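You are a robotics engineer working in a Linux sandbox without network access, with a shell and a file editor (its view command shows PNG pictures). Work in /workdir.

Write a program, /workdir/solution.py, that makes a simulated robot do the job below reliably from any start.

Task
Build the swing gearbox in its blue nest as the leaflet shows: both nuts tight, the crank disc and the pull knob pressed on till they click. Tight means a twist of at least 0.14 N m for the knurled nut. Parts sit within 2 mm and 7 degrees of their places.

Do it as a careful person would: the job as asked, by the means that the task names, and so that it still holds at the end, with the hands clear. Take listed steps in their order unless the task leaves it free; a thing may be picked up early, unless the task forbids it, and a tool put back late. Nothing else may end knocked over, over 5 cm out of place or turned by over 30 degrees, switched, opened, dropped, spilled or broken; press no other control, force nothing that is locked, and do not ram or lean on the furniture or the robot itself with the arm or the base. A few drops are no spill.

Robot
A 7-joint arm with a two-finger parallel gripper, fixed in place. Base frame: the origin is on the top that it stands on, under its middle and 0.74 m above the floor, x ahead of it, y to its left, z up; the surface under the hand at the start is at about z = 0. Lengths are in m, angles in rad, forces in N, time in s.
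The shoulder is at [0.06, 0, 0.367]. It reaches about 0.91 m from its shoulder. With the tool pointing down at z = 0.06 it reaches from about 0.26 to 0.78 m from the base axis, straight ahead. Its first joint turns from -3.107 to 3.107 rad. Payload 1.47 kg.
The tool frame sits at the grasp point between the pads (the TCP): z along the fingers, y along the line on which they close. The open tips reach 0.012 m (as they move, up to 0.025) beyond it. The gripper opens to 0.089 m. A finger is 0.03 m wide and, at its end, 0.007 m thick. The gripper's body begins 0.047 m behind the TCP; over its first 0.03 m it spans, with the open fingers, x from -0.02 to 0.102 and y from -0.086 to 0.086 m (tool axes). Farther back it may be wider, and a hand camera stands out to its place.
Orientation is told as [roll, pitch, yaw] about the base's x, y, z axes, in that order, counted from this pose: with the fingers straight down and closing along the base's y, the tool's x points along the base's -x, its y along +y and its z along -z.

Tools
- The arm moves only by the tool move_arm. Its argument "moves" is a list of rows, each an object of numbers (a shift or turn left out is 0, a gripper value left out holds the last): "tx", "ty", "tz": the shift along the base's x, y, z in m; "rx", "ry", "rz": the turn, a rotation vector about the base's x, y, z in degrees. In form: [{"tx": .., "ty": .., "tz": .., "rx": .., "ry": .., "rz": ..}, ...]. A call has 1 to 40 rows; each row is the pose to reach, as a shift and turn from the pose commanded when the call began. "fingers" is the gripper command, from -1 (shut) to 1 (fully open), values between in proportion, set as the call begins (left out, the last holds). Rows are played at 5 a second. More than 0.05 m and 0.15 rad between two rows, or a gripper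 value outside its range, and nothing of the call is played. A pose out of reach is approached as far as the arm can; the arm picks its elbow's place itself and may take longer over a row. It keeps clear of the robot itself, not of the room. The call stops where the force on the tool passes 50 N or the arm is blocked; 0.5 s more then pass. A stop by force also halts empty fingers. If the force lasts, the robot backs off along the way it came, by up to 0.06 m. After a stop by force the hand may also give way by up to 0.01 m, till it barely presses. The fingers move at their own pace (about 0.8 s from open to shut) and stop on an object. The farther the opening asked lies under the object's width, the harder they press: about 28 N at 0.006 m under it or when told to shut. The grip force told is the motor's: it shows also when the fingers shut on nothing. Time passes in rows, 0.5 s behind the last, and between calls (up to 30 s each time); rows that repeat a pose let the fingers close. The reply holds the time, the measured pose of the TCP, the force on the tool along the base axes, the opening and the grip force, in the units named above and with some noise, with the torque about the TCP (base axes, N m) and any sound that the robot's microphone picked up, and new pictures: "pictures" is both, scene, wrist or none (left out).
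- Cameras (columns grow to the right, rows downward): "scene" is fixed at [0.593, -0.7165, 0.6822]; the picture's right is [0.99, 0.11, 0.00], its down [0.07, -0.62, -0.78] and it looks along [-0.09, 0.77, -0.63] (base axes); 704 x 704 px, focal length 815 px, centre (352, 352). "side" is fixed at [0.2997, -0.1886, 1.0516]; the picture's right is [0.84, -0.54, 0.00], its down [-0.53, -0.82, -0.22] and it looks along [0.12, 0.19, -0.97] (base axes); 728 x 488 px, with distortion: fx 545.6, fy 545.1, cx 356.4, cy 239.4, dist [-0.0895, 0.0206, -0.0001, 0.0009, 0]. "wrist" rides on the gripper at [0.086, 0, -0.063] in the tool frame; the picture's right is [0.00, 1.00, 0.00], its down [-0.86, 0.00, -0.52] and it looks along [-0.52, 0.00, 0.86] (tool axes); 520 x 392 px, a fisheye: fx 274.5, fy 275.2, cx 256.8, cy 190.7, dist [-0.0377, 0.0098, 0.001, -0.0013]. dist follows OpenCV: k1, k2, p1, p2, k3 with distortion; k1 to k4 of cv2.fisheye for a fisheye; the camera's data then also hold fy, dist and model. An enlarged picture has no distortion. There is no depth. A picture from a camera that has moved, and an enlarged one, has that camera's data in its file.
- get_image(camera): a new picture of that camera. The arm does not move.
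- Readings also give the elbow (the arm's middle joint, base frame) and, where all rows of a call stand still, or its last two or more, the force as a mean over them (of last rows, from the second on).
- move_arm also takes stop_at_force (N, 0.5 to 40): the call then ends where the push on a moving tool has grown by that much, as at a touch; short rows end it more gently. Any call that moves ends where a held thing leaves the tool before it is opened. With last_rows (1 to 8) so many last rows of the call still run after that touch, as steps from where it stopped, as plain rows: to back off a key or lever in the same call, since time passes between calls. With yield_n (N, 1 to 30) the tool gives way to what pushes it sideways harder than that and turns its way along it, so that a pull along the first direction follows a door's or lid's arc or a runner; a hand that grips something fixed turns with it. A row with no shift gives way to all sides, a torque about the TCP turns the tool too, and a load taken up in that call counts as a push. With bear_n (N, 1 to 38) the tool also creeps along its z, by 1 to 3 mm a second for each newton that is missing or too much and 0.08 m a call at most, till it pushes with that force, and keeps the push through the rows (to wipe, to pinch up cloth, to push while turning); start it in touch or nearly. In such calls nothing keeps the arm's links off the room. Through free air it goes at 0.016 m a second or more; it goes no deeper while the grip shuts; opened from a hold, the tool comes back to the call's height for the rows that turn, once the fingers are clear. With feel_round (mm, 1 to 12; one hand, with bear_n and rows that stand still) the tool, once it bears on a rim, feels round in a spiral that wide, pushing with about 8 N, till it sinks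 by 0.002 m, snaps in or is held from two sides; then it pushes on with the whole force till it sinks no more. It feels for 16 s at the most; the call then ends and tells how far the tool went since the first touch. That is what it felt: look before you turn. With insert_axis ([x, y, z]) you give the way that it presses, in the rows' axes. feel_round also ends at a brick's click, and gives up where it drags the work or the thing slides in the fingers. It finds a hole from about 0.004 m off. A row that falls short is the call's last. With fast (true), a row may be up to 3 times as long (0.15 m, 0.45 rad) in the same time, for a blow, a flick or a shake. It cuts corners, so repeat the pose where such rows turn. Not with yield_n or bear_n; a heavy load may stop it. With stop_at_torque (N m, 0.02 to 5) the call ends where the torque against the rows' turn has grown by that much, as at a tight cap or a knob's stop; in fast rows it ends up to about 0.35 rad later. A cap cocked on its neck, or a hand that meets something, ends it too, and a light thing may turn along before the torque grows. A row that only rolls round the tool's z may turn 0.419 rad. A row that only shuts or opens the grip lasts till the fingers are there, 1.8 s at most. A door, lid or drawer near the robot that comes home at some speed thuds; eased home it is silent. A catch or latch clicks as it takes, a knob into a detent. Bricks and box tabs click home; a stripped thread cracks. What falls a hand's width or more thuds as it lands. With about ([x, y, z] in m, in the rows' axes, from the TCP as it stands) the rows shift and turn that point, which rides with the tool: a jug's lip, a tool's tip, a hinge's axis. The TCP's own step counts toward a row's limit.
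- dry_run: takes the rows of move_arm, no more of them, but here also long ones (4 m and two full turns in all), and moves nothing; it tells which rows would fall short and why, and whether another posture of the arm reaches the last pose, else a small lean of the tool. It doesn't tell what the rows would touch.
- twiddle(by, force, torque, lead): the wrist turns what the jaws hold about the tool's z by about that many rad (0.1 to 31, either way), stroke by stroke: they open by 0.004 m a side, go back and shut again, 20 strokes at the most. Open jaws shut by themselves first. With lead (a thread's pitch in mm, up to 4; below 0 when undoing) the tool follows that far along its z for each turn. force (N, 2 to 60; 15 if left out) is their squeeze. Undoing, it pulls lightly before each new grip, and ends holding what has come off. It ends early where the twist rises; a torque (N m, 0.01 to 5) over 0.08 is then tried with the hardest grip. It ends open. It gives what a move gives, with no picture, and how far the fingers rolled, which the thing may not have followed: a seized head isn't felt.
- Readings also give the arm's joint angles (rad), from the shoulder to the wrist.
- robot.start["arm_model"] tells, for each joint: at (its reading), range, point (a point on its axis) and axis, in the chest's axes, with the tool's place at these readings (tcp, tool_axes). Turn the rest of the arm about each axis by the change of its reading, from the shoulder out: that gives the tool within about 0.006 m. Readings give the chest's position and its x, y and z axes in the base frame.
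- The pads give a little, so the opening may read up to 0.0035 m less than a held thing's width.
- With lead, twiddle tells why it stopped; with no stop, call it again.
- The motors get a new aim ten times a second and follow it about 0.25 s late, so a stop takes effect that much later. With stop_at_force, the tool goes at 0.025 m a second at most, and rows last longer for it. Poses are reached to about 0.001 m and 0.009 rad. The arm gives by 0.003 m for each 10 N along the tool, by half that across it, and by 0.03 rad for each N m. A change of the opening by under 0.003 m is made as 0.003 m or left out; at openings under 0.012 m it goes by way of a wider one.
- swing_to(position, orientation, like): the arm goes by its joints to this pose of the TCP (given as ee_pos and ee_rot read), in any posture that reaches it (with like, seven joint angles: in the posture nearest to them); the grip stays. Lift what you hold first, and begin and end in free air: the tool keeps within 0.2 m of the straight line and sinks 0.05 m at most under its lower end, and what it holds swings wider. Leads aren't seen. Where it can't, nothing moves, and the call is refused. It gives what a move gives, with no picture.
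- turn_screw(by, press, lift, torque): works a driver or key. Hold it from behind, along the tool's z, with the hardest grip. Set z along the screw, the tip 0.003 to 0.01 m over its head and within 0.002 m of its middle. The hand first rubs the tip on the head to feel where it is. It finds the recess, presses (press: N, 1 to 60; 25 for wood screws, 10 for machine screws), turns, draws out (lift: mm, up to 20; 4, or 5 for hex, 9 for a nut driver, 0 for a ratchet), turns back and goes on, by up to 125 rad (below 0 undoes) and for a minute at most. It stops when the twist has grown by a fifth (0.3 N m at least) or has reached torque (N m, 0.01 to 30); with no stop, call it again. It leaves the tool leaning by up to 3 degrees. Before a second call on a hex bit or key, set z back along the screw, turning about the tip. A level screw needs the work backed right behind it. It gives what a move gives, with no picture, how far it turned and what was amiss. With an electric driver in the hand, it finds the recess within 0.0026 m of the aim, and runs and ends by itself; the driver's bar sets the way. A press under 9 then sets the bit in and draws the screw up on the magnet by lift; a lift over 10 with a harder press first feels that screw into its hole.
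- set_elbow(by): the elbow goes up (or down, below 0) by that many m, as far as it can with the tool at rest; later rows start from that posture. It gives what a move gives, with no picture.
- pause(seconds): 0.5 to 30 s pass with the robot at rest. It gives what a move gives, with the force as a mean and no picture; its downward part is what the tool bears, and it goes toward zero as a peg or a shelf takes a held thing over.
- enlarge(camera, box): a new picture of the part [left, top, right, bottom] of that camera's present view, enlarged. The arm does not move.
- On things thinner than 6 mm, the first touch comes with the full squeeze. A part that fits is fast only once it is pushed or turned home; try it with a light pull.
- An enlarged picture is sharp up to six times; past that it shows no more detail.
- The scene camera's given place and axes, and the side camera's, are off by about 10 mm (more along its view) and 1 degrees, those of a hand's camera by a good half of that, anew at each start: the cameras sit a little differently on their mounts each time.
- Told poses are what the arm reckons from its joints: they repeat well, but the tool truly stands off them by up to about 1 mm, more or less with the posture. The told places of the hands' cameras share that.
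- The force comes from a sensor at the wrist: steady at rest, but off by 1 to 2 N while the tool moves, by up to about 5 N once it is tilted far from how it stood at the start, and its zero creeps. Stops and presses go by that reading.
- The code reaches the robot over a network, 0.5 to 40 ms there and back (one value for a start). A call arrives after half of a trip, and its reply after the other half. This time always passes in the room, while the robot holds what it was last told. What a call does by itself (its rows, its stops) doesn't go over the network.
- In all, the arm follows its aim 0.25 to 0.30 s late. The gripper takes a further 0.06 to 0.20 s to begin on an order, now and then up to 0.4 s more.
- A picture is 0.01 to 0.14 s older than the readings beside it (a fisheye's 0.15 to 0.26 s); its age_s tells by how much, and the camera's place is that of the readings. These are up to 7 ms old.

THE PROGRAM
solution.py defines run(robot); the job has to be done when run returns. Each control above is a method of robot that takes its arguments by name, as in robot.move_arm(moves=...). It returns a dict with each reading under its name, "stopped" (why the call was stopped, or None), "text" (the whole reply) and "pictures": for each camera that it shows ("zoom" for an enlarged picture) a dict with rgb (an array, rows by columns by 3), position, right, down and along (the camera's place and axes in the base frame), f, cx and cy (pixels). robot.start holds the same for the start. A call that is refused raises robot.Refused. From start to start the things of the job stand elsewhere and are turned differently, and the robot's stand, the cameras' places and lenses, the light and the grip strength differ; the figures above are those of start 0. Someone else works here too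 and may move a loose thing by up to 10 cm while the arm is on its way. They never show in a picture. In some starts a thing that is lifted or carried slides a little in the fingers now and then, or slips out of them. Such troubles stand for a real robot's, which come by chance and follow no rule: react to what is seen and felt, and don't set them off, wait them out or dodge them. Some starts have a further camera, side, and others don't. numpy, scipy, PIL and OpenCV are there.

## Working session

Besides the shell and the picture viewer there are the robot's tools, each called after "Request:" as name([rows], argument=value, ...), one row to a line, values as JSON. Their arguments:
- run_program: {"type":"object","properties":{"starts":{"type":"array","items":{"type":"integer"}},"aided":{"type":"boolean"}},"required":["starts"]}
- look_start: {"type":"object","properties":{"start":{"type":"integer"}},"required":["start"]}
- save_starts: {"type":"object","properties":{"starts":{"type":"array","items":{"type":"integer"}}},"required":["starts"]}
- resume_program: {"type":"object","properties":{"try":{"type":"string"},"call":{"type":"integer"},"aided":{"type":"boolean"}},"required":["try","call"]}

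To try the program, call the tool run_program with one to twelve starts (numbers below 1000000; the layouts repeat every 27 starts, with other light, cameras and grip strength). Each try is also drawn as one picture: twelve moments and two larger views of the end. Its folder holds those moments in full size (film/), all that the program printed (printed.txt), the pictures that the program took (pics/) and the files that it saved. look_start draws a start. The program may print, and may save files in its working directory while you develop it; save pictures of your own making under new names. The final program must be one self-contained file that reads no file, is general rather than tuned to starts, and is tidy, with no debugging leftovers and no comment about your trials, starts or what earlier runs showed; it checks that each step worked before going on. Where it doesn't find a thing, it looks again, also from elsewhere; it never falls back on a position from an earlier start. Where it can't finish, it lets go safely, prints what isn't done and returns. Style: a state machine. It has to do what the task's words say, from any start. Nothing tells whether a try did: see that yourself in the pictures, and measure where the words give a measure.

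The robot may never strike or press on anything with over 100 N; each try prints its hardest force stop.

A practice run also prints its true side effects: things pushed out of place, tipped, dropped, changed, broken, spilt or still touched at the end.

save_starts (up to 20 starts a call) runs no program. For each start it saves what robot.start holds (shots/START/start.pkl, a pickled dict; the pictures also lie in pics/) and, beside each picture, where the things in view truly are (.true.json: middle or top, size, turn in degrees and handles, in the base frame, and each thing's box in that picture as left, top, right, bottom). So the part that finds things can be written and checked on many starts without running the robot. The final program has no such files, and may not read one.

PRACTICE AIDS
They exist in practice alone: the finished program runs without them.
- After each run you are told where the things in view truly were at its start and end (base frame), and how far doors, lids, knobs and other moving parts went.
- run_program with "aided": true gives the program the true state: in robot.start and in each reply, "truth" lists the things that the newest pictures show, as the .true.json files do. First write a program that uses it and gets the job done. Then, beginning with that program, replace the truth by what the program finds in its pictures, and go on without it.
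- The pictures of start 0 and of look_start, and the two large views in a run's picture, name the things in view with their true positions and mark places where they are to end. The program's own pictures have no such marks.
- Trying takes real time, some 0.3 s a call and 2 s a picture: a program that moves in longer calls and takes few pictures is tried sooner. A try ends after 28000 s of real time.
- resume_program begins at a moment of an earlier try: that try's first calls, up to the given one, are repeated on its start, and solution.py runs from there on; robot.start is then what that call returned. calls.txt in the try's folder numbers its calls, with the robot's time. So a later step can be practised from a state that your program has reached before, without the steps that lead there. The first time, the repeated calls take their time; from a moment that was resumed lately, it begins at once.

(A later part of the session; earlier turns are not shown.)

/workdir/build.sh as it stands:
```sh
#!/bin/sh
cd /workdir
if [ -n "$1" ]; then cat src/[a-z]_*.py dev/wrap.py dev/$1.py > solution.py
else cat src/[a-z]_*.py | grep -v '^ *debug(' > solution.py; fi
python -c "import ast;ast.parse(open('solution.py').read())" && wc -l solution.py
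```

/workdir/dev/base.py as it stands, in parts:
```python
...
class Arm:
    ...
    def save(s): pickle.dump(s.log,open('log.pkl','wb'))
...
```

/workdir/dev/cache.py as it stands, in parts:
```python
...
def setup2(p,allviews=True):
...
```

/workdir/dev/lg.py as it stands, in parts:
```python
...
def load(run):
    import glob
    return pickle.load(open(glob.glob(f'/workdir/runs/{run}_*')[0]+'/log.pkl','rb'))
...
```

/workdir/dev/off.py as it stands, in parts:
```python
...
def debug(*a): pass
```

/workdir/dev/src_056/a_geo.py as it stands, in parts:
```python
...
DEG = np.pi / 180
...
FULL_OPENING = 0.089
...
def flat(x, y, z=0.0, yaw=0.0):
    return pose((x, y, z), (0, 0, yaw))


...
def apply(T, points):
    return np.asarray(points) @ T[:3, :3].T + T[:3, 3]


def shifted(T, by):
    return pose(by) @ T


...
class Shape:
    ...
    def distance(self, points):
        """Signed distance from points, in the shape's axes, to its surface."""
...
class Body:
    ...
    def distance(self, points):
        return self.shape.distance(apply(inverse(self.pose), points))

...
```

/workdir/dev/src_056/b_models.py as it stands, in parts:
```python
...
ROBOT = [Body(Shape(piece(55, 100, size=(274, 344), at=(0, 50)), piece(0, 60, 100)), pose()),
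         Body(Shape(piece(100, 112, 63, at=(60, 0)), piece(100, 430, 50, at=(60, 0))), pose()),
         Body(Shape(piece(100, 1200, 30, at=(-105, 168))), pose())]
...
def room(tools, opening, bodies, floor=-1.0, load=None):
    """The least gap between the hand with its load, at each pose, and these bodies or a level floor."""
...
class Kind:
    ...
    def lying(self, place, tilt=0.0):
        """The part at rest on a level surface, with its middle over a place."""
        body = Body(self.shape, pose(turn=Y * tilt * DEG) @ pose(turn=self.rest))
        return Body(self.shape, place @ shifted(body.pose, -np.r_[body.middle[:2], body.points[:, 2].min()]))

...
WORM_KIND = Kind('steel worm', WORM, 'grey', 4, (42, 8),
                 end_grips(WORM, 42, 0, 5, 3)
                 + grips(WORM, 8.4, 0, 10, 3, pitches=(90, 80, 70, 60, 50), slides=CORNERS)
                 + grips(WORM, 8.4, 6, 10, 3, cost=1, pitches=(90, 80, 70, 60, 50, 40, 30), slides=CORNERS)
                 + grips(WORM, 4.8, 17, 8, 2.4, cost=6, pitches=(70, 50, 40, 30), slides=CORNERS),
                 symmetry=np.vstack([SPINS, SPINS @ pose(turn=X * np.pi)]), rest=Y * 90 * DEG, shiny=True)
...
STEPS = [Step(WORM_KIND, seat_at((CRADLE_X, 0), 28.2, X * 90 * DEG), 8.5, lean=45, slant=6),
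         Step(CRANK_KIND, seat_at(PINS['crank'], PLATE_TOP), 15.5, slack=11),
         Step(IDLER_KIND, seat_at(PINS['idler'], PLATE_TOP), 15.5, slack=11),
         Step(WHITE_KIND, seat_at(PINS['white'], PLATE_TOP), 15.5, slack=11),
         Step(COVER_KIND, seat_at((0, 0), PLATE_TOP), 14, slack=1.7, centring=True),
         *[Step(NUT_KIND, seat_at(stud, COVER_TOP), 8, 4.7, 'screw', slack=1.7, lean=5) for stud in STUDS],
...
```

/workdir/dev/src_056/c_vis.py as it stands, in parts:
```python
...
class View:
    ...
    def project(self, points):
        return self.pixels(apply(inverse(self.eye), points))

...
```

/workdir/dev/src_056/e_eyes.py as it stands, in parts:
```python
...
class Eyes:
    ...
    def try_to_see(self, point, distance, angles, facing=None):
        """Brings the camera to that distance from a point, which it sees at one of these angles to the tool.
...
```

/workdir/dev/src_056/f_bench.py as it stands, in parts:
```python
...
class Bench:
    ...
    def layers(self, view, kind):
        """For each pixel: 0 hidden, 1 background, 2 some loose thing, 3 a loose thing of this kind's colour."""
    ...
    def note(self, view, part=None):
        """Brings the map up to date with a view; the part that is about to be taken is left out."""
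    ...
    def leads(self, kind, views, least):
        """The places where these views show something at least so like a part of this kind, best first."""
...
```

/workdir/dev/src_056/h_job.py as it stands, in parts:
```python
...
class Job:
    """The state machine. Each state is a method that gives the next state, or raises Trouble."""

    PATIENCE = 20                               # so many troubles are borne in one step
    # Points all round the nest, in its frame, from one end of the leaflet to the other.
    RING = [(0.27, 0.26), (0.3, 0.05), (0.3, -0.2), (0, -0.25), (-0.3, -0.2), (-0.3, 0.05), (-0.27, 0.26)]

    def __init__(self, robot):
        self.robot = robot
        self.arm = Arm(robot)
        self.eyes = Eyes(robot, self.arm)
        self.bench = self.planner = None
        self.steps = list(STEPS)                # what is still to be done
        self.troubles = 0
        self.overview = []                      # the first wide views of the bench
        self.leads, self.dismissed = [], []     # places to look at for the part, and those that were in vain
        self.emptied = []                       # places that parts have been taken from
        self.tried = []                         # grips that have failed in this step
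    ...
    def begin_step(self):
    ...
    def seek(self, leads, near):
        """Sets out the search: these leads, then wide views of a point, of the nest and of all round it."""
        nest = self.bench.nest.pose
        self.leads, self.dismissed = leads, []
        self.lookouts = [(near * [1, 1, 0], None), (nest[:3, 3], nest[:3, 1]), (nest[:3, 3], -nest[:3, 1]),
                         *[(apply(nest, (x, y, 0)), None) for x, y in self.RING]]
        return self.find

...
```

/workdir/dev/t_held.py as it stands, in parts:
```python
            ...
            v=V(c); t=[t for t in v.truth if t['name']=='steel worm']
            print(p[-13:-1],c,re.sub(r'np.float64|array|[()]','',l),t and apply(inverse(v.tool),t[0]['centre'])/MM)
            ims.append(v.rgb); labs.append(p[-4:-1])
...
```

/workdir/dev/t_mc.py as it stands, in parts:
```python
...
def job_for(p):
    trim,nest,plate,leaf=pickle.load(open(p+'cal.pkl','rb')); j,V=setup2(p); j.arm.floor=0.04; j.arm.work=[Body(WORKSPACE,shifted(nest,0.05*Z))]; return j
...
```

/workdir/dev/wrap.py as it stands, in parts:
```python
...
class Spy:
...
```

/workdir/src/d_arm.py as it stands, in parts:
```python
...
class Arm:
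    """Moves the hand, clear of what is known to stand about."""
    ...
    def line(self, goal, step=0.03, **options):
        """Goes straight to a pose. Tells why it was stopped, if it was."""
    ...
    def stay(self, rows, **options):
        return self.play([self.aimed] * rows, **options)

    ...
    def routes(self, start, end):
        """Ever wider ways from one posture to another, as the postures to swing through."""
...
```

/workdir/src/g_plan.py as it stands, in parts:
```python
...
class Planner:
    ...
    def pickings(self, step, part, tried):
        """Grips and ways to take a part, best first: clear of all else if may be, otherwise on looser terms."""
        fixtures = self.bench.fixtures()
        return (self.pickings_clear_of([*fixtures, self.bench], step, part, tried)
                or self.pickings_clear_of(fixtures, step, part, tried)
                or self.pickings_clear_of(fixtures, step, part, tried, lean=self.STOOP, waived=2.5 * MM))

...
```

Request:
run_program(starts=[480,481,482,483,484,485,486,487,488,489,490,491])

```text
start 480: the program ran to its end; ended at 632 s after 291 calls; force stops 0; side effects: none; picture: runs/066_start480/film.png
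truly, at the start (base frame, m): crank gear middle [0.509, 0.027, 0.017], turned -124.0 degrees; idler gear middle [0.178, 0.163, 0.01], turned 7.0 degrees; worm gear middle [0.377, 0.109, 0.024], turned -153.0 degrees; steel worm middle [0.296, 0.176, 0.01], turned -116.0 degrees; gearbox cover middle [0.574, -0.227, 0.014], turned -179.0 degrees; knurled nut middle [0.607, -0.112, 0.006], turned 14.0 degrees; knurled nut middle [0.631, -0.075, 0.006], turned 162.0 degrees; crank disc middle [0.561, -0.075, 0.009], turned -24.0 degrees; pull knob middle [0.561, -0.357, 0.01], turned 140.0 degrees; gearbox plate middle [0.448, -0.073, 0.028], turned -48.0 degrees; gearbox leaflet middle [0.642, 0.133, 0.133], turned -47.0 degrees
truly, at the end (base frame, m): crank gear middle [0.466, -0.092, 0.031], turned -124.0 degrees; idler gear middle [0.448, -0.073, 0.024], turned 57.0 degrees; worm gear middle [0.431, -0.054, 0.032], turned 134.0 degrees; steel worm middle [0.418, -0.04, 0.028], turned 132.0 degrees; gearbox cover middle [0.448, -0.073, 0.027], turned -48.0 degrees; knurled nut middle [0.494, -0.095, 0.045], turned -5.0 degrees; knurled nut middle [0.426, -0.081, 0.045], turned 96.0 degrees; crank disc middle [0.466, -0.092, 0.049], turned -50.0 degrees; pull knob middle [0.431, -0.054, 0.052], turned 148.0 degrees; gearbox plate middle [0.448, -0.073, 0.028], turned -48.0 degrees; gearbox leaflet middle [0.642, 0.133, 0.133], turned -47.0 degrees
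The gearbox is built.

start 481: the program ran to its end; ended at 628 s after 300 calls; force stops 0; side effects: none; picture: runs/066_start481/film.png
truly, at the start (base frame, m): crank gear middle [-0.006, 0.354, 0.017], turned -28.0 degrees; idler gear middle [0.305, 0.372, 0.01], turned 22.0 degrees; worm gear middle [0.478, 0.182, 0.018], turned 58.0 degrees; steel worm middle [0.004, 0.426, 0.004], turned -43.0 degrees; gearbox cover middle [0.626, 0.411, 0.014], turned -130.0 degrees; knurled nut middle [0.624, 0.13, 0.006], turned 63.0 degrees; knurled nut middle [0.605, 0.254, 0.006], turned -136.0 degrees; crank disc middle [0.675, 0.239, 0.009], turned 94.0 degrees; pull knob middle [0.424, 0.052, 0.01], turned -43.0 degrees; gearbox leaflet middle [0.295, 0.535, 0.133], turned -7.0 degrees; gearbox plate middle [0.357, 0.261, 0.028], turned -3.0 degrees
truly, at the end (base frame, m): crank gear middle [0.384, 0.26, 0.031], turned -110.0 degrees; idler gear middle [0.358, 0.261, 0.024], turned -17.0 degrees; worm gear middle [0.332, 0.263, 0.032], turned 68.0 degrees; steel worm middle [0.313, 0.264, 0.028], turned 177.0 degrees; gearbox cover middle [0.358, 0.261, 0.027], turned -3.0 degrees; knurled nut middle [0.347, 0.24, 0.045], turned 34.0 degrees; knurled nut middle [0.406, 0.278, 0.045], turned -117.0 degrees; crank disc middle [0.384, 0.26, 0.049], turned -5.0 degrees; pull knob middle [0.332, 0.263, 0.052], turned -33.0 degrees; gearbox plate middle [0.358, 0.261, 0.028], turned -3.0 degrees; gearbox leaflet middle [0.295, 0.535, 0.133], turned -7.0 degrees
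The gearbox is built.

start 482: the program ran to its end; ended at 736 s after 364 calls; force stops 0; side effects: none; picture: runs/066_start482/film.png
truly, at the start (base frame, m): crank gear middle [0.515, 0.031, 0.017], turned -106.0 degrees; idler gear middle [0.449, 0.314, 0.01], turned 36.0 degrees; worm gear middle [0.334, 0.326, 0.018], turned 68.0 degrees; steel worm middle [0.396, 0.159, 0.004], turned 2.0 degrees; gearbox cover middle [0.68, -0.334, 0.014], turned 63.0 degrees; knurled nut middle [0.511, -0.17, 0.006], turned 82.0 degrees; knurled nut middle [0.332, -0.116, 0.006], turned -171.0 degrees; crank disc middle [0.629, -0.073, 0.009], turned -133.0 degrees; pull knob middle [0.587, -0.257, 0.01], turned -79.0 degrees; gearbox leaflet middle [0.64, 0.137, 0.133], turned -42.0 degrees; gearbox plate middle [0.439, -0.051, 0.028], turned -45.0 degrees
truly, at the end (base frame, m): crank gear middle [0.457, -0.07, 0.031], turned -104.0 degrees; idler gear middle [0.439, -0.051, 0.024], turned -55.0 degrees; worm gear middle [0.421, -0.033, 0.032], turned -110.0 degrees; gearbox cover middle [0.439, -0.051, 0.027], turned -45.0 degrees; knurled nut middle [0.417, -0.06, 0.045], turned 56.0 degrees; knurled nut middle [0.485, -0.071, 0.045], turned -179.0 degrees; crank disc middle [0.457, -0.07, 0.049], turned -44.0 degrees; pull knob middle [0.421, -0.033, 0.052], turned -109.0 degrees; gearbox plate middle [0.439, -0.051, 0.028], turned -45.0 degrees; gearbox leaflet middle [0.64, 0.137, 0.133], turned -42.0 degrees
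carry: stopped on the way: the held thing left the tool; the commanded pose is now the measured one
approach: the white gear is no longer seen where it was
carry: stopped on the way: the held thing left the tool; the commanded pose is now the measured one
The gearbox is built.

start 483: the program ran to its end; ended at 676 s after 300 calls; force stops 0; side effects: none; picture: runs/066_start483/film.png
truly, at the start (base frame, m): crank gear middle [0.157, 0.433, 0.017], turned -85.0 degrees; idler gear middle [0.204, 0.343, 0.01], turned -77.0 degrees; worm gear middle [0.36, 0.156, 0.018], turned -122.0 degrees; steel worm middle [-0.042, 0.252, 0.004], turned 56.0 degrees; gearbox cover middle [0.495, -0.012, 0.014], turned 153.0 degrees; knurled nut middle [0.432, 0.086, 0.006], turned -52.0 degrees; knurled nut middle [0.266, 0.033, 0.006], turned -80.0 degrees; crank disc middle [0.279, -0.027, 0.009], turned -55.0 degrees; pull knob middle [0.464, -0.174, 0.01], turned 23.0 degrees; gearbox leaflet middle [0.545, 0.196, 0.133], turned -44.0 degrees; gearbox plate middle [0.326, 0.078, 0.028], turned -39.0 degrees
truly, at the end (base frame, m): crank gear middle [0.346, 0.062, 0.031], turned 172.0 degrees; idler gear middle [0.326, 0.078, 0.024], turned -78.0 degrees; worm gear middle [0.305, 0.094, 0.032], turned 124.0 degrees; steel worm middle [0.291, 0.106, 0.028], turned 142.0 degrees; gearbox cover middle [0.326, 0.078, 0.027], turned -38.0 degrees; knurled nut middle [0.375, 0.064, 0.045], turned -51.0 degrees; knurled nut middle [0.306, 0.067, 0.045], turned -106.0 degrees; crank disc middle [0.346, 0.062, 0.049], turned -39.0 degrees; pull knob middle [0.305, 0.094, 0.052], turned 42.0 degrees; gearbox plate middle [0.326, 0.078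, 0.028], turned -38.0 degrees; gearbox leaflet middle [0.545, 0.196, 0.133], turned -44.0 degrees
The gearbox is built.

start 484: the program ran to its end; ended at 745 s after 331 calls; force stops 0; side effects: none; picture: runs/066_start484/film.png
truly, at the start (base frame, m): crank gear middle [0.413, 0.054, 0.017], turned -83.0 degrees; idler gear middle [0.412, -0.072, 0.01], turned 118.0 degrees; worm gear middle [0.363, -0.277, 0.018], turned 10.0 degrees; steel worm middle [0.245, 0.224, 0.004], turned 149.0 degrees; gearbox cover middle [0.367, -0.373, 0.014], turned 172.0 degrees; knurled nut middle [0.294, -0.304, 0.006], turned -154.0 degrees; knurled nut middle [0.462, -0.266, 0.006], turned 170.0 degrees; crank disc middle [0.501, -0.314, 0.009], turned -79.0 degrees; pull knob middle [0.254, -0.035, 0.01], turned -126.0 degrees; gearbox leaflet middle [0.597, -0.048, 0.133], turned -85.0 degrees; gearbox plate middle [0.32, -0.119, 0.028], turned -84.0 degrees
truly, at the end (base frame, m): crank gear middle [0.322, -0.145, 0.031], turned -139.0 degrees; idler gear middle [0.32, -0.119, 0.024], turned 116.0 degrees; worm gear middle [0.317, -0.093, 0.032], turned 38.0 degrees; steel worm middle [0.315, -0.074, 0.028], turned 96.0 degrees; gearbox cover middle [0.32, -0.119, 0.027], turned -84.0 degrees; knurled nut middle [0.344, -0.164, 0.045], turned -124.0 degrees; knurled nut middle [0.297, -0.112, 0.045], turned -120.0 degrees; crank disc middle [0.322, -0.145, 0.049], turned -83.0 degrees; pull knob middle [0.317, -0.093, 0.052], turned 174.0 degrees; gearbox plate middle [0.32, -0.119, 0.028], turned -84.0 degrees; gearbox leaflet middle [0.597, -0.048, 0.133], turned -85.0 degrees
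The gearbox is built.

start 485: the program ran to its end; ended at 640 s after 287 calls; force stops 0; side effects: none; picture: runs/066_start485/film.png
truly, at the start (base frame, m): crank gear middle [0.603, 0.43, 0.017], turned -143.0 degrees; idler gear middle [0.709, 0.153, 0.01], turned 111.0 degrees; worm gear middle [0.379, 0.085, 0.018], turned -154.0 degrees; steel worm middle [0.581, 0.073, 0.004], turned 155.0 degrees; gearbox cover middle [0.401, -0.109, 0.014], turned -149.0 degrees; knurled nut middle [0.329, -0.006, 0.006], turned -3.0 degrees; knurled nut middle [0.327, 0.057, 0.006], turned -126.0 degrees; crank disc middle [0.542, -0.039, 0.009], turned -74.0 degrees; pull knob middle [0.261, 0.054, 0.01], turned 171.0 degrees; gearbox leaflet middle [0.709, -0.066, 0.133], turned -138.0 degrees; gearbox plate middle [0.52, 0.138, 0.028], turned -136.0 degrees
truly, at the end (base frame, m): crank gear middle [0.502, 0.119, 0.031], turned 127.0 degrees; idler gear middle [0.52, 0.138, 0.024], turned 175.0 degrees; worm gear middle [0.539, 0.156, 0.032], turned 150.0 degrees; steel worm middle [0.552, 0.169, 0.028], turned -136.0 degrees; gearbox cover middle [0.52, 0.138, 0.027], turned -135.0 degrees; knurled nut middle [0.5, 0.091, 0.045], turned 34.0 degrees; knurled nut middle [0.512, 0.159, 0.045], turned -157.0 degrees; crank disc middle [0.502, 0.119, 0.049], turned -135.0 degrees; pull knob middle [0.539, 0.156, 0.052], turned 171.0 degrees; gearbox plate middle [0.52, 0.138, 0.028], turned -135.0 degrees; gearbox leaflet middle [0.709, -0.066, 0.133], turned -138.0 degrees
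The gearbox is built.

start 486: the program ran to its end; ended at 660 s after 312 calls; force stops 0; side effects: none; picture: runs/066_start486/film.png
truly, at the start (base frame, m): crank gear middle [0.134, 0.306, 0.017], turned 113.0 degrees; idler gear middle [0.558, 0.048, 0.01], turned -163.0 degrees; worm gear middle [0.378, 0.227, 0.018], turned -152.0 degrees; steel worm middle [0.496, -0.132, 0.004], turned 13.0 degrees; gearbox cover middle [0.619, -0.117, 0.014], turned 134.0 degrees; knurled nut middle [0.6, -0.188, 0.006], turned 2.0 degrees; knurled nut middle [0.758, -0.168, 0.006], turned 60.0 degrees; crank disc middle [0.452, -0.078, 0.009], turned -66.0 degrees; pull knob middle [0.516, -0.295, 0.01], turned -53.0 degrees; gearbox plate middle [0.443, 0.03, 0.028], turned -39.0 degrees
truly, at the end (base frame, m): crank gear middle [0.463, 0.014, 0.031], turned -13.0 degrees; idler gear middle [0.443, 0.03, 0.024], turned -144.0 degrees; worm gear middle [0.423, 0.046, 0.032], turned 141.0 degrees; steel worm middle [0.408, 0.058, 0.028], turned 141.0 degrees; gearbox cover middle [0.443, 0.03, 0.027], turned -39.0 degrees; knurled nut middle [0.492, 0.016, 0.045], turned 39.0 degrees; knurled nut middle [0.423, 0.019, 0.045], turned 89.0 degrees; crank disc middle [0.463, 0.014, 0.049], turned -39.0 degrees; pull knob middle [0.423, 0.046, 0.052], turned -33.0 degrees; gearbox plate middle [0.443, 0.03, 0.028], turned -39.0 degrees; gearbox leaflet middle [0.584, 0.261, 0.133], turned -34.0 degrees
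approach: the steel worm is no longer seen where it was
The gearbox is built.

start 487: the program ran to its end; ended at 2019 s after 1115 calls; force stops 0; side effects: none; picture: runs/066_start487/film.png
truly, at the start (base frame, m): crank gear middle [0.006, 0.28, 0.017], turned -156.0 degrees; idler gear middle [0.212, 0.413, 0.01], turned -90.0 degrees; worm gear middle [0.338, 0.385, 0.018], turned 177.0 degrees; steel worm middle [0.105, 0.277, 0.004], turned -55.0 degrees; gearbox cover middle [0.543, 0.289, 0.014], turned -12.0 degrees; knurled nut middle [0.512, 0.212, 0.006], turned -75.0 degrees; knurled nut middle [0.4, 0.349, 0.006], turned 173.0 degrees; crank disc middle [0.665, 0.364, 0.009], turned 142.0 degrees; pull knob middle [0.603, 0.092, 0.01], turned -132.0 degrees; gearbox plate middle [0.357, 0.257, 0.028], turned -7.0 degrees; gearbox leaflet middle [0.388, 0.533, 0.133], turned -7.0 degrees
truly, at the end (base frame, m): crank gear middle [0.006, 0.28, 0.017], turned -156.0 degrees; idler gear middle [0.212, 0.413, 0.01], turned -90.0 degrees; worm gear middle [0.338, 0.385, 0.018], turned 177.0 degrees; steel worm middle [0.124, 0.153, 0.005], turned 125.0 degrees; gearbox cover middle [0.543, 0.289, 0.014], turned -12.0 degrees; knurled nut middle [0.512, 0.212, 0.006], turned -75.0 degrees; knurled nut middle [0.4, 0.349, 0.006], turned 173.0 degrees; crank disc middle [0.665, 0.364, 0.009], turned 142.0 degrees; pull knob middle [0.603, 0.092, 0.01], turned -132.0 degrees; gearbox plate middle [0.357, 0.257, 0.028], turned -7.0 degrees; gearbox leaflet middle [0.388, 0.533, 0.133], turned -7.0 degrees
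approach: the steel worm is no longer seen where it was
look_round: the steel worm was not found
look_round: the steel worm was not found
look_round: the steel worm was not found
look_round: the steel worm was not found
look_round: the steel worm was not found
Not done: steel worm, black crank gear, yellow idler gear, white gear, cover, knurled nut, knurled nut, pull knob, crank disc

start 488: the program ran to its end; ended at 644 s after 302 calls; force stops 0; side effects: none; picture: runs/066_start488/film.png
truly, at the start (base frame, m): crank gear middle [0.636, 0.154, 0.017], turned 46.0 degrees; idler gear middle [0.72, 0.429, 0.01], turned -169.0 degrees; worm gear middle [0.747, 0.22, 0.018], turned 160.0 degrees; steel worm middle [0.401, 0.185, 0.004], turned -51.0 degrees; gearbox cover middle [0.434, 0.004, 0.014], turned 175.0 degrees; knurled nut middle [0.287, 0.161, 0.006], turned -69.0 degrees; knurled nut middle [0.391, 0.226, 0.006], turned 146.0 degrees; crank disc middle [0.566, 0.066, 0.009], turned -136.0 degrees; pull knob middle [0.329, 0.2, 0.01], turned -53.0 degrees; gearbox plate middle [0.51, 0.154, 0.028], turned -134.0 degrees
truly, at the end (base frame, m): crank gear middle [0.493, 0.135, 0.031], turned 66.0 degrees; idler gear middle [0.511, 0.154, 0.024], turned 110.0 degrees; worm gear middle [0.529, 0.173, 0.032], turned 50.0 degrees; steel worm middle [0.542, 0.186, 0.028], turned -134.0 degrees; gearbox cover middle [0.511, 0.154, 0.027], turned -134.0 degrees; knurled nut middle [0.501, 0.175, 0.045], turned -127.0 degrees; knurled nut middle [0.492, 0.107, 0.045], turned 123.0 degrees; crank disc middle [0.493, 0.135, 0.049], turned -134.0 degrees; pull knob middle [0.529, 0.173, 0.052], turned -44.0 degrees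; gearbox plate middle [0.511, 0.154, 0.028], turned -134.0 degrees; gearbox leaflet middle [0.674, -0.069, 0.133], turned -136.0 degrees
The gearbox is built.

start 489: the program ran to its end; ended at 648 s after 293 calls; force stops 0; side effects: none; picture: runs/066_start489/film.png
truly, at the start (base frame, m): crank gear middle [0.356, 0.399, 0.017], turned -80.0 degrees; idler gear middle [0.27, 0.407, 0.01], turned 132.0 degrees; worm gear middle [0.183, 0.457, 0.018], turned -171.0 degrees; steel worm middle [0.105, 0.392, 0.006], turned -159.0 degrees; gearbox cover middle [0.607, 0.417, 0.014], turned -23.0 degrees; knurled nut middle [0.509, 0.285, 0.006], turned -176.0 degrees; knurled nut middle [0.301, 0.22, 0.006], turned -22.0 degrees; crank disc middle [0.513, 0.208, 0.009], turned 137.0 degrees; pull knob middle [0.468, 0.274, 0.01], turned -165.0 degrees; gearbox leaflet middle [0.351, 0.589, 0.133], turned 0.0 degrees; gearbox plate middle [0.336, 0.302, 0.028], turned 0.0 degrees
truly, at the end (base frame, m): crank gear middle [0.362, 0.302, 0.031], turned -99.0 degrees; idler gear middle [0.336, 0.302, 0.024], turned 141.0 degrees; worm gear middle [0.31, 0.302, 0.032], turned -113.0 degrees; steel worm middle [0.291, 0.303, 0.028], turned -1.0 degrees; gearbox cover middle [0.336, 0.302, 0.027], turned 0.0 degrees; knurled nut middle [0.383, 0.321, 0.045], turned 168.0 degrees; knurled nut middle [0.327, 0.28, 0.045], turned 7.0 degrees; crank disc middle [0.362, 0.302, 0.049], turned -3.0 degrees; pull knob middle [0.31, 0.302, 0.052], turned -175.0 degrees; gearbox plate middle [0.336, 0.302, 0.028], turned 0.0 degrees; gearbox leaflet middle [0.351, 0.589, 0.133], turned 0.0 degrees
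The gearbox is built.

start 490: the program ran to its end; ended at 660 s after 311 calls; force stops 0; side effects: none; picture: runs/066_start490/film.png
truly, at the start (base frame, m): crank gear middle [0.762, 0.296, 0.017], turned -32.0 degrees; idler gear middle [0.685, 0.196, 0.01], turned -163.0 degrees; worm gear middle [0.665, 0.381, 0.018], turned 69.0 degrees; steel worm middle [0.636, 0.142, 0.004], turned -37.0 degrees; gearbox cover middle [0.482, 0.026, 0.014], turned -65.0 degrees; knurled nut middle [0.229, 0.244, 0.006], turned 155.0 degrees; knurled nut middle [0.268, -0.076, 0.006], turned -94.0 degrees; crank disc middle [0.325, 0.006, 0.009], turned 91.0 degrees; pull knob middle [0.415, 0.331, 0.01], turned 96.0 degrees; gearbox plate middle [0.536, 0.191, 0.028], turned -128.0 degrees; gearbox leaflet middle [0.72, -0.003, 0.133], turned -130.0 degrees
truly, at the end (base frame, m): crank gear middle [0.519, 0.171, 0.031], turned -60.0 degrees; idler gear middle [0.536, 0.192, 0.024], turned -20.0 degrees; worm gear middle [0.552, 0.212, 0.032], turned 57.0 degrees; steel worm middle [0.564, 0.227, 0.028], turned -128.0 degrees; gearbox cover middle [0.536, 0.192, 0.027], turned -128.0 degrees; knurled nut middle [0.521, 0.143, 0.045], turned 65.0 degrees; knurled nut middle [0.524, 0.212, 0.045], turned 19.0 degrees; crank disc middle [0.519, 0.171, 0.049], turned -130.0 degrees; pull knob middle [0.552, 0.212, 0.052], turned 106.0 degrees; gearbox plate middle [0.536, 0.192, 0.028], turned -128.0 degrees; gearbox leaflet middle [0.72, -0.003, 0.133], turned -130.0 degrees
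grasp: the fingers did not get down round the cover
The gearbox is built.

start 491: the program ran to its end; ended at 691 s after 331 calls; force stops 0; side effects: none; picture: runs/066_start491/film.png
truly, at the start (base frame, m): crank gear middle [0.261, 0.353, 0.017], turned -74.0 degrees; idler gear middle [0.037, 0.308, 0.01], turned -168.0 degrees; worm gear middle [0.311, 0.15, 0.018], turned -65.0 degrees; steel worm middle [0.374, 0.076, 0.004], turned -164.0 degrees; gearbox cover middle [0.473, -0.127, 0.014], turned -99.0 degrees; knurled nut middle [0.542, -0.242, 0.006], turned -51.0 degrees; knurled nut middle [0.583, -0.168, 0.006], turned -11.0 degrees; crank disc middle [0.178, -0.114, 0.009], turned 141.0 degrees; pull knob middle [0.43, -0.257, 0.01], turned 130.0 degrees; gearbox leaflet middle [0.498, 0.169, 0.133], turned -49.0 degrees
truly, at the end (base frame, m): crank gear middle [0.32, -0.002, 0.031], turned -120.0 degrees; idler gear middle [0.304, 0.019, 0.024], turned 72.0 degrees; worm gear middle [0.288, 0.039, 0.032], turned -85.0 degrees; steel worm middle [0.276, 0.053, 0.028], turned 128.0 degrees; gearbox cover middle [0.304, 0.019, 0.027], turned -51.0 degrees; knurled nut middle [0.348, -0.006, 0.045], turned 28.0 degrees; knurled nut middle [0.282, 0.012, 0.045], turned 67.0 degrees; crank disc middle [0.32, -0.002, 0.049], turned -51.0 degrees; pull knob middle [0.288, 0.039, 0.052], turned 129.0 degrees; gearbox plate middle [0.304, 0.019, 0.028], turned -51.0 degrees; gearbox leaflet middle [0.498, 0.169, 0.133], turned -49.0 degrees
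The gearbox is built.
```

```bash
cd /workdir && sed -n '/def close_up/,$p' src/e_eyes.py; cat > /tmp/v.py <<'E'
import json,glob,numpy as np
p=np.array([.124,.153,.004]); n=0
for f in sorted(glob.glob('runs/066_start487/pics/*_zoom.json'),key=lambda f:int(f.split('/')[-1].split('_')[0]))[:60]:
    c=json.load(open(f)); e=np.array(c['position']); d=p-e; z=d@c['along']; u,v=c['f']*(d@c['right'])/z/c['cx'],c['f']*(d@c['down'])/z/c['cy']
    x100=p[0]+(e[0]-p[0])*.096/(e[2]-.004)
    if abs(u)<1 and abs(v)<1: print(f.split('/')[-1][:4],e.round(2),round(u,2),round(v,2),'visible' if x100>.137 else 'hidden',round(c['cx']/c['f']*z,3))
E
python /tmp/v.py
```

```text
    def close_up(self, point, radius):
        """An enlarged picture, by the hand's camera, of a ball round a point."""
        self.arm.rest()
        seen = apply(inverse(self.arm.tool @ self.mount @ self.trim), point)
        half = np.clip(self.lens.focal[0] * np.arctan(radius / np.linalg.norm(seen)), 44, self.lens.size[1] / 2 - 2)
        middle = np.clip(self.lens.pixels(seen), half, self.lens.size - half)
        reply = self.robot.enlarge(camera='wrist', box=np.r_[middle - half, middle + half].tolist())
        return self.on_hand(View(reply['pictures']['zoom'], self.lens.mat))

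    def try_to_see(self, point, distance, angles, facing=None):
        """Brings the camera to that distance from a point, which it sees at one of these angles to the tool.

        The camera looks along facing as nearly as it can. Tells whether there was a way.
        """
        tools, eyes, costs = [], [], []
        for yaw, angle, lean in itertools.product(np.arange(0, 360, 20), angles, (-30, -15, 0, 15, 30, 45)):
            tool = pose(turn=np.cross(outward(point), Z) * lean * DEG) @ flat(0, 0, 0, yaw * DEG) @ DOWN
            sight = tool[:3, :3] @ [-np.sin(angle * DEG), 0, np.cos(angle * DEG)]
            eyes.append(point - distance * sight)
            tools.append(shifted(tool, eyes[-1] - apply(tool, self.mount[:3, 3])))
            costs.append(0.03 * abs(lean) + 10 * max(0, 0.75 + sight[2])
                         + (0 if facing is None else 8 * (1 + unit(tool[:3, 0] * [1, 1, 0]) @ facing)))
        lines = np.linspace(eyes, np.tile(point, (len(eyes), 1)), 40)[:-5]
        for body in self.arm.furniture + ROBOT:
            costs = np.where(body.distance(lines).min(0) < 12 * MM, np.inf, costs)
        return self.arm.reach_best(tools, costs)

    def go_and_see(self, *where):
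        if not self.try_to_see(*where):
            raise Trouble('there is no way to a good view')

    def retrim(self, trim, views):
        self.trim = trim
        for view in views:
            view.eye = view.told @ trim

    def trim_by_fingers(self, views):
        """Finds roughly how the camera sits, from where it sees the fingers."""
        sights = [(copy.copy(view), Body(fingers_shape(view.opening), view.tool)) for view in views]
        for view, _ in sights:
            view.hand = []

        def fit_from(guess):
            x, support = fit(lambda x: [(view, view.told @ pose(guess + x[:3], x[3:]), body) for view, body in sights],
                             np.r_[[5 * MM] * 3, [0.5 * DEG] * 3])
            return pose(guess + x[:3], x[3:]), support

        fits = map(fit_from, [self.trim[:3, 3], *np.outer((-16, -8, 8, 16), MM * Z)])
        self.retrim(max(fits, key=lambda result: result[1])[0], views)

    def trim_by_nest(self, views, nests):
        """Refines how the camera sits so that the nest, as each view has it, is in one place; gives that place."""
        tips = apply(inverse(self.mount), fingers_shape(FULL_OPENING).points[::25])
        corners, level = NEST.points[::40], flat(*nests[-1][:2, 3], 0, yaw_of(nests[-1]))
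        spread = np.r_[[3 * MM] * 3, [0.6 * DEG] * 3, 0.01, 0.01, MM, 0.05, [0.5 * MM] * 3 * len(views)]

        def moved(x):
            return self.trim @ pose(x[:3], x[3:6]), level @ flat(*x[6:10])

        def misfit(u):
            trim, nest = moved(u * spread)
            errors = [self.lens.pixels(apply(inverse(trim), tips)) - self.lens.pixels(apply(inverse(self.trim), tips))]
            for view, seen, drift in zip(views, nests, (u * spread)[10:].reshape(-1, 3)):
                eye = shifted(view.told @ trim, drift)
                errors.append(view.pixels(apply(inverse(eye) @ nest, corners)) - view.project(apply(seen, corners)))
            return np.r_[u, np.vstack(errors).ravel()]

        trim, nest = moved(least_squares(misfit, 0 * spread).x * spread)
        self.retrim(trim, views)
        return nest
016_ [0.43 0.32 0.17] -0.36 0.98 visible 0.191
020_ [0.11 0.34 0.18] -0.01 0.02 hidden 0.112
031_ [0.12 0.39 0.31] 0.3 0.17 hidden 0.139
035_ [-0.01  0.35  0.17] 0.84 0.14 hidden 0.113
080_ [0.8  0.14 0.13] 0.61 0.5 visible -0.268
186_ [0.34 0.42 0.19] -0.37 0.71 visible 0.137
221_ [0.36 0.43 0.19] -0.48 0.75 visible 0.142
```

```bash
cd /workdir && cat > dev/t_487.py <<'E'
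from dev.t_mc import *
p=[p for p in sorted(glob.glob('runs/0[2-5]*/')) if int(p.split('_start')[1][:-1])%27==1 and os.path.exists(p+'cal.pkl') and os.path.exists(p+'log.pkl')][-1]; print(p)
j=job_for(p); k=WORM_KIND
for x,yaw in [(.124,35),(.124,90),(.124,0),(.112,35),(.112,90)]:
    part=k.lying(flat(x,0.153,0,yaw*DEG)); t=time.time()
    P=j.planner.pickings(STEPS[0],part,[]); print(x,yaw,len(P),round(time.time()-t,1),[(g.width,round(w.cost,1),round(np.arccos(-w.goal[2,2])/DEG),round(room([w.goal],g.width+.009,ROBOT)[0]*1000)) for g,w in P[:3]])
E
./py -m dev.t_487 2>&1 | sed 's/np.float64//g'
```

```text
runs/031_start406/
0.124 35 2 1.4 [(0.0048, (28.6), 60, 9), (0.0048, (42.1), 60, 6)]
0.124 90 2 1.4 [(0.042, (8.2), 60, 8), (0.042, (9.3), 60, 8)]
0.124 0 8 1.4 [(0.008400000000000001, (19.5), 60, 11), (0.008400000000000001, (19.5), 60, 13), (0.008400000000000001, (21.4), 50, 7)]
0.112 35 0 1.4 []
0.112 90 2 1.4 [(0.042, (34.7), 60, 2), (0.042, (35.9), 60, 2)]
```

```bash
cd /workdir && cat > /tmp/e.py <<'E'
from dev.sub import sub
sub('h_job.py',[
('''(-0.3, 0.05), (-0.27, 0.26)]
''','''(-0.3, 0.05), (-0.27, 0.26)]
    # Points under the edges of the robot's stand, each with the way to look at it.
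    EAVES = [*[(np.array([0.125, y, 0]), -X) for y in (-0.06, 0.05, 0.16)],
             *[(np.array([x, y, 0]), facing) for x in (-0.05, 0.07) for y, facing in ((-0.11, Y), (0.21, -Y))]]
'''),
('''wide views of a point, of the nest and of all round it."""
        nest = self.bench.nest.pose
''','''wide views of a point, of the nest, and ever farther off."""
        nest = self.bench.nest.pose
        others = [(apply(nest, (x, y, 0)), None) for x, y in self.RING] + self.EAVES
'''),
('''                         *[(apply(nest, (x, y, 0)), None) for x, y in self.RING]]
''','''                         *sorted(others, key=lambda lookout: np.linalg.norm(lookout[0] - near))]
''')])
E
./py /tmp/e.py && ./build.sh r3
```

```text
2081 solution.py
```

Request:
run_program(starts=[487], aided=true)

```text
start 487: the program ran to its end; ended at 658 s after 301 calls; force stops 0; side effects: none; picture: runs/067_start487/film.png
truly, at the start (base frame, m): crank gear middle [0.006, 0.28, 0.017], turned -156.0 degrees; idler gear middle [0.212, 0.413, 0.01], turned -90.0 degrees; worm gear middle [0.338, 0.385, 0.018], turned 177.0 degrees; steel worm middle [0.105, 0.277, 0.004], turned -55.0 degrees; gearbox cover middle [0.543, 0.289, 0.014], turned -12.0 degrees; knurled nut middle [0.512, 0.212, 0.006], turned -75.0 degrees; knurled nut middle [0.4, 0.349, 0.006], turned 173.0 degrees; crank disc middle [0.665, 0.364, 0.009], turned 142.0 degrees; pull knob middle [0.603, 0.092, 0.01], turned -132.0 degrees; gearbox plate middle [0.357, 0.257, 0.028], turned -7.0 degrees; gearbox leaflet middle [0.388, 0.533, 0.133], turned -7.0 degrees
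truly, at the end (base frame, m): crank gear middle [0.383, 0.254, 0.031], turned 88.0 degrees; idler gear middle [0.357, 0.257, 0.024], turned -132.0 degrees; worm gear middle [0.331, 0.26, 0.032], turned 143.0 degrees; steel worm middle [0.312, 0.262, 0.028], turned 173.0 degrees; gearbox cover middle [0.357, 0.257, 0.027], turned -7.0 degrees; knurled nut middle [0.406, 0.27, 0.045], turned -76.0 degrees; knurled nut middle [0.345, 0.237, 0.045], turned 171.0 degrees; crank disc middle [0.383, 0.254, 0.049], turned -6.0 degrees; pull knob middle [0.331, 0.26, 0.052], turned -127.0 degrees; gearbox plate middle [0.357, 0.257, 0.028], turned -7.0 degrees; gearbox leaflet middle [0.388, 0.533, 0.133], turned -7.0 degrees
The gearbox is built.
calls 302 clock 657.8 wall 1072 cpu 26
```

```bash
cd /workdir && ./build.sh; d=$(ls -d runs/*_start487 | tail -1); sed '/STEP black/q' $d/debug.txt | grep -v -E "^  #" | sed 's/STATE //' | cut -c1-150 | head -50 | tr '\n' '|'
```

```text
2032 solution.py
start|survey|survey 0.63 [ 0.356  0.256 -0.   ] -6.470016678046775 [-0.179  0.105 -0.043] [-1.161  1.129 -8.381]|begin_step|STEP steel worm|find|identify steel worm [[0.81, 0.89], [0.82, 0.89]] 2 0.81 0.89 [0.105 0.275 0.003] 0|approach|grip 0.042 0 0.83 3.36 [ 1.621  0.242 -0.083  2.641 -0.359  0.568 -0.32 ]|identify steel worm [[0.63, 0.76], [0.65, 0.72]] 2 0.63 0.76 [0.106 0.275 0.004] 0|grasp|carry|aim|held [(np.float64(0.67), array([ 0.8, -0. ,  0.2]), array([-0., -0.,  0.])), (np.float64(0.64), array([-0. ,  0. , -0.4]), array([-0. ,  0.3, -0.8]))]|sight 0.72 [-0.18  0.3  -0.11  0.04 -0.02 -0.04  0.08  0.02  0.03]|insert|height -0.5 [ 0.1 -0.3]|check|sight 0.73 [-0.21  0.18  0.18  0.04  0.01 -0.03  0.13  0.08 -0.05]|check 0.68 0.6 [-0.5  0.5  2.5] 0.3 False|misturn -0.0|sight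 0.73 [ 0.03  0.67  0.09 -0.05  0.01 -0.01  0.08 -0.17 -0.01]|check 0.78 0.85 [-0.5  0.3 -0.2] 1.2 False|misturn 0.0|begin_step|STEP black crank gear|
```

```bash
cd /workdir && cat > dev/r14.py <<'E'
def run(robot):
    arm = Arm(robot)
    arm.line(shifted(arm.aimed, Z * (0.32 - arm.aimed[2, 3])), opening=FULL_OPENING)
    r = arm.stay(3, pictures='both')
    spy = Spy(robot)
    spy.start = {**robot.start, **r}; spy.log = [('start', {}, dict(spy.start))]
    class Late(Job):
        def survey(s):
            Job.survey(s); s.steps = STEPS[:1]; s.begin_step(); s.troubles = 1
            return s.seek([], np.array([.105, .277, .045]))
    job = None
    try:
        job = Late(spy); job.run()
    except Exception:
        traceback.print_exc(); debug(traceback.format_exc())
    spy.save()
    if job and job.bench: pickle.dump((job.eyes.trim, job.bench.nest.pose, job.bench.plate, job.arm.furniture[1].pose), open('cal.pkl', 'wb'))
E
./build.sh r14; sed -n 18,30p runs/066_start487/calls.txt | tr '\n' '|'
```

```text
2087 solution.py
18 25.3 s move_arm|19 26.4 s swing_to|20 27.4 s swing_to|21 28.4 s pause|22 28.5 s enlarge|23 30.1 s move_arm|24 31.5 s swing_to|25 32.5 s pause|26 32.5 s enlarge|27 32.6 s get_image|28 34.8 s swing_to|29 35.8 s pause|30 35.8 s enlarge|
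```

Request:
resume_program(try="066_start487", call=25)

```text
start 487: the program ran to its end; ended at 3193 s after 1837 calls; force stops 0; side effects: none; picture: runs/068_start487/film.png
truly, at the start (base frame, m): crank gear middle [0.006, 0.28, 0.017], turned -156.0 degrees; idler gear middle [0.212, 0.413, 0.01], turned -90.0 degrees; worm gear middle [0.338, 0.385, 0.018], turned 177.0 degrees; steel worm middle [0.105, 0.277, 0.004], turned -55.0 degrees; gearbox cover middle [0.543, 0.289, 0.014], turned -12.0 degrees; knurled nut middle [0.512, 0.212, 0.006], turned -75.0 degrees; knurled nut middle [0.4, 0.349, 0.006], turned 173.0 degrees; crank disc middle [0.665, 0.364, 0.009], turned 142.0 degrees; pull knob middle [0.603, 0.092, 0.01], turned -132.0 degrees; gearbox plate middle [0.357, 0.257, 0.028], turned -7.0 degrees; gearbox leaflet middle [0.388, 0.533, 0.133], turned -7.0 degrees
truly, at the end (base frame, m): crank gear middle [0.006, 0.28, 0.017], turned -156.0 degrees; idler gear middle [0.212, 0.413, 0.01], turned -90.0 degrees; worm gear middle [0.338, 0.385, 0.018], turned 177.0 degrees; steel worm middle [0.124, 0.153, 0.005], turned 125.0 degrees; gearbox cover middle [0.543, 0.289, 0.014], turned -12.0 degrees; knurled nut middle [0.512, 0.212, 0.006], turned -75.0 degrees; knurled nut middle [0.4, 0.349, 0.006], turned 173.0 degrees; crank disc middle [0.665, 0.364, 0.009], turned 142.0 degrees; pull knob middle [0.603, 0.092, 0.01], turned -132.0 degrees; gearbox plate middle [0.357, 0.257, 0.028], turned -7.0 degrees; gearbox leaflet middle [0.388, 0.533, 0.133], turned -7.0 degrees
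look_round: the steel worm was not found
look_round: the steel worm was not found
look_round: the steel worm was not found
look_round: the steel worm was not found
look_round: the steel worm was not found
Not done: steel worm
```

```bash
cd /workdir && ./build.sh; d=$(ls -d runs/*_start487 | tail -1); grep -v -E "^  #" $d/debug.txt | sed 's/STATE //; s/np.float64//g' | cut -c1-130 | head -60 | tr '\n' '|'
```

```text
2032 solution.py
start|survey|survey 0.6 [ 0.356  0.256 -0.001] -6.564472508080687 [-0.272  0.179  0.077] [-0.99   0.939 -8.252]|STEP steel worm|find|look_round|find|identify steel worm [[0.18, 0.27], [0.23, 0.28]] 2 0.18 0.27 [0.006 0.288 0.004] 0|find|identify steel worm [[0.32, 0.16], [0.31, 0.17], [0.06, -0.11]] 7 0.32 0.16 [0.178 0.198 0.008] 0|identify steel worm [[0.34, 0.14], [0.32, 0.13], [0.0, 0.03]] 7 0.34 0.14 [0.183 0.235 0.009] 0|find|look_round|find|identify steel worm [[0.28, 0.37], [0.3, 0.37]] 2 0.28 0.37 [0.508 0.328 0.004] 0|identify steel worm [[0.42, 0.47], [0.44, 0.45]] 2 0.42 0.47 [0.481 0.292 0.005] 0|identify steel worm [[0.38, 0.32], [0.41, 0.32]] 2 0.38 0.32 [0.557 0.318 0.005] 0|find|identify steel worm [[0.35, 0.49], [0.42, 0.48]] 2 0.35 0.49 [0.484 0.293 0.005] 0|identify steel worm [[0.39, 0.32], [0.39, 0.31]] 2 0.39 0.32 [0.523 0.265 0.004] 0|identify steel worm [[0.34, 0.37], [0.36, 0.39]] 2 0.34 0.37 [0.511 0.329 0.005] 0|find|identify steel worm [[0.09, 0.31], [0.09, 0.19]] 2 0.09 0.31 [0.323 0.39  0.004] 0|find|look_round|find|find|identify steel worm [[0.31, 0.5], [0.32, 0.5]] 2 0.31 0.5 [0.486 0.288 0.004] 0|identify steel worm [[0.34, 0.38], [0.34, 0.38]] 2 0.34 0.38 [0.513 0.323 0.004] 0|identify steel worm [[0.31, 0.25], [0.4, -0.38]] 2 0.31 0.25 [0.558 0.252 0.004] 0|find|look_round|find|identify steel worm [[0.13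, 0.23], [0.11, 0.24]] 2 0.13 0.23 [0.328 0.387 0.004] 0|find|identify steel worm [[0.25, 0.36], [0.31, 0.37]] 2 0.25 0.36 [0.577 0.249 0.004] 0|identify steel worm [[0.41, 0.46], [0.44, 0.46]] 2 0.41 0.46 [0.476 0.29  0.004] 0|identify steel worm [[0.17, 0.27], [0.17, 0.28]] 2 0.17 0.27 [0.5   0.319 0.004] 0|find|look_round|find|identify steel worm [[0.19, 0.24], [0.2, 0.24]] 2 0.19 0.24 [0.005 0.273 0.004] 0|find|find|identify steel worm [[0.49, 0.33], [0.5, 0.29]] 2 0.49 0.33 [0.588 0.31  0.004] 0|find|look_round|find|find|find|find|look_round|find|identify steel worm [[0.34, -0.01], [0.38, -0.01], [0.0, 0.0]] 7 0.34 -0.01 [0.417 0.261 0.019] 0|find|find|look_round|find|look_round|find|
```

```bash
cd /workdir && cat > dev/t_487b.py <<'E'
from dev.t_mc import *
p=R('068_start487')
if not os.path.exists(p+'full.pkl'):
    L=pickle.load(open(p+'log.pkl','rb')); os.rename(p+'log.pkl',p+'full.pkl'); pickle.dump(L[:330],open(p+'log.pkl','wb')); del L; open(p+'full.pkl','w').close()
j,V=setup2(p); w=np.array([.124,.153,.004])
if __name__=='__main__':
  ims=[];lab=[]
  for i,(n,k,r) in enumerate(j.L):
    if n=='enlarge':
        v=V(i); u=v.project(w); e=v.eye[:3,3]
        if (u>0).all() and (u<v.rgb.shape[0]).all() and ROBOT[0].distance(np.linspace(e,w,60)).min()>0 and (w-e)@v.eye[:3,2]>0:
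            print(i,e,u,[l[:2,3] for l in j.bench.leads(WORM_KIND,[v],0.3)])
            if len(ims)<3:
                ims.append(np.vstack([cv2.resize(v.rgb[:,:,::-1],(400,400)),cv2.resize(np.dstack([np.uint8(j.bench.layers(v,WORM_KIND)*85)]*3),(400,400))]))
  cv2.imwrite('/tmp/m.png',np.hstack(ims))
E
./py -m dev.t_487b
```

```text
26 [0.19 0.18 0.21] [490.49 214.05] [array([0.18, 0.23]), array([0.12, 0.15]), array([0.18, 0.2 ])]
29 [0.22 0.28 0.18] [192.45 456.94] [array([0.12, 0.15]), array([0.18, 0.2 ]), array([0.18, 0.23])]
87 [0.3  0.3  0.25] [277.22 285.25] [array([0.12, 0.15]), array([0.11, 0.03]), array([0.18, 0.2 ]), array([0.02, 0.27])]
116 [0.36 0.14 0.23] [ 34.07 332.29] [array([0.12, 0.15]), array([ 0.09, -0.06]), array([ 0.11, -0.01]), array([0.11, 0.03])]
```

View /tmp/m.png

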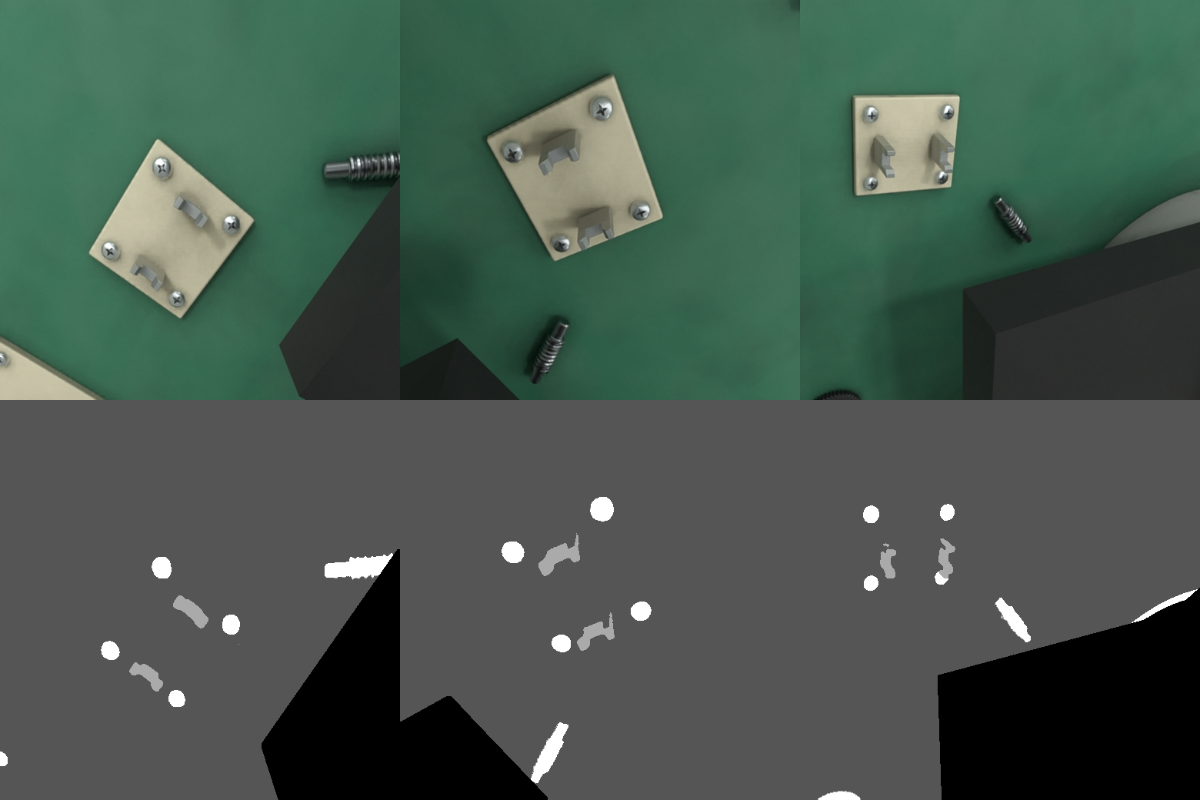

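```bash
cd /workdir && cat > dev/t_487c.py <<'E'
from dev.t_487b import *
a=j.arm; V(87); got=[]
def travel(T,q):
    ok=next(filter(a.passable,a.routes(a.q,q)),None) is not None
    if ok: got.append(T)
    return ok
a.travel=travel
for pt in [w,[.124,.05,.004],[.124,-.06,.004],[.11,.19,.004],[.1,-.105,.004],[.05,.205,.004],[-.05,-.11,.004]]:
  out=[]
  for d,ang in [(.19,(5,12)),(.19,(20,30)),(.22,(20,30)),(.25,(10,20)),(.25,(10,20,30)),(.29,(10,20))]:
    ok=j.eyes.try_to_see(np.array(pt),d,ang); out.append(int(ok))
  print(pt,out)
part=WORM_KIND.lying(flat(.124,.153,0,35*DEG)); j.bench.note(V(87),part)
for g,wy in j.planner.pickings(STEPS[0],part,[]):
    e=apply(wy.before,j.eyes.mount[:3,3]); print(g.width,wy.cost,wy.before[:3,3],e,ROBOT[0].distance(np.linspace(e,w,60)).min(),travel(wy.before,wy.q))
E
./py -m dev.t_487c
```

```text
[0.12 0.15 0.  ] [0, 1, 1, 1, 1, 1]
[0.124, 0.05, 0.004] [1, 1, 1, 1, 1, 1]
[0.124, -0.06, 0.004] [1, 1, 1, 1, 1, 1]
[0.11, 0.19, 0.004] [0, 1, 1, 1, 1, 1]
[0.1, -0.105, 0.004] [1, 1, 1, 1, 1, 1]
[0.05, 0.205, 0.004] [1, 1, 1, 1, 1, 1]
[-0.05, -0.11, 0.004] [1, 0, 1, 1, 1, 1]
0.0048 28.238330062356656 [0.21 0.22 0.07] [0.22 0.22 0.18] 0.013902836 True
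0.0048 41.86845373611728 [0.21 0.21 0.07] [0.22 0.22 0.18] 0.013263595 True
```

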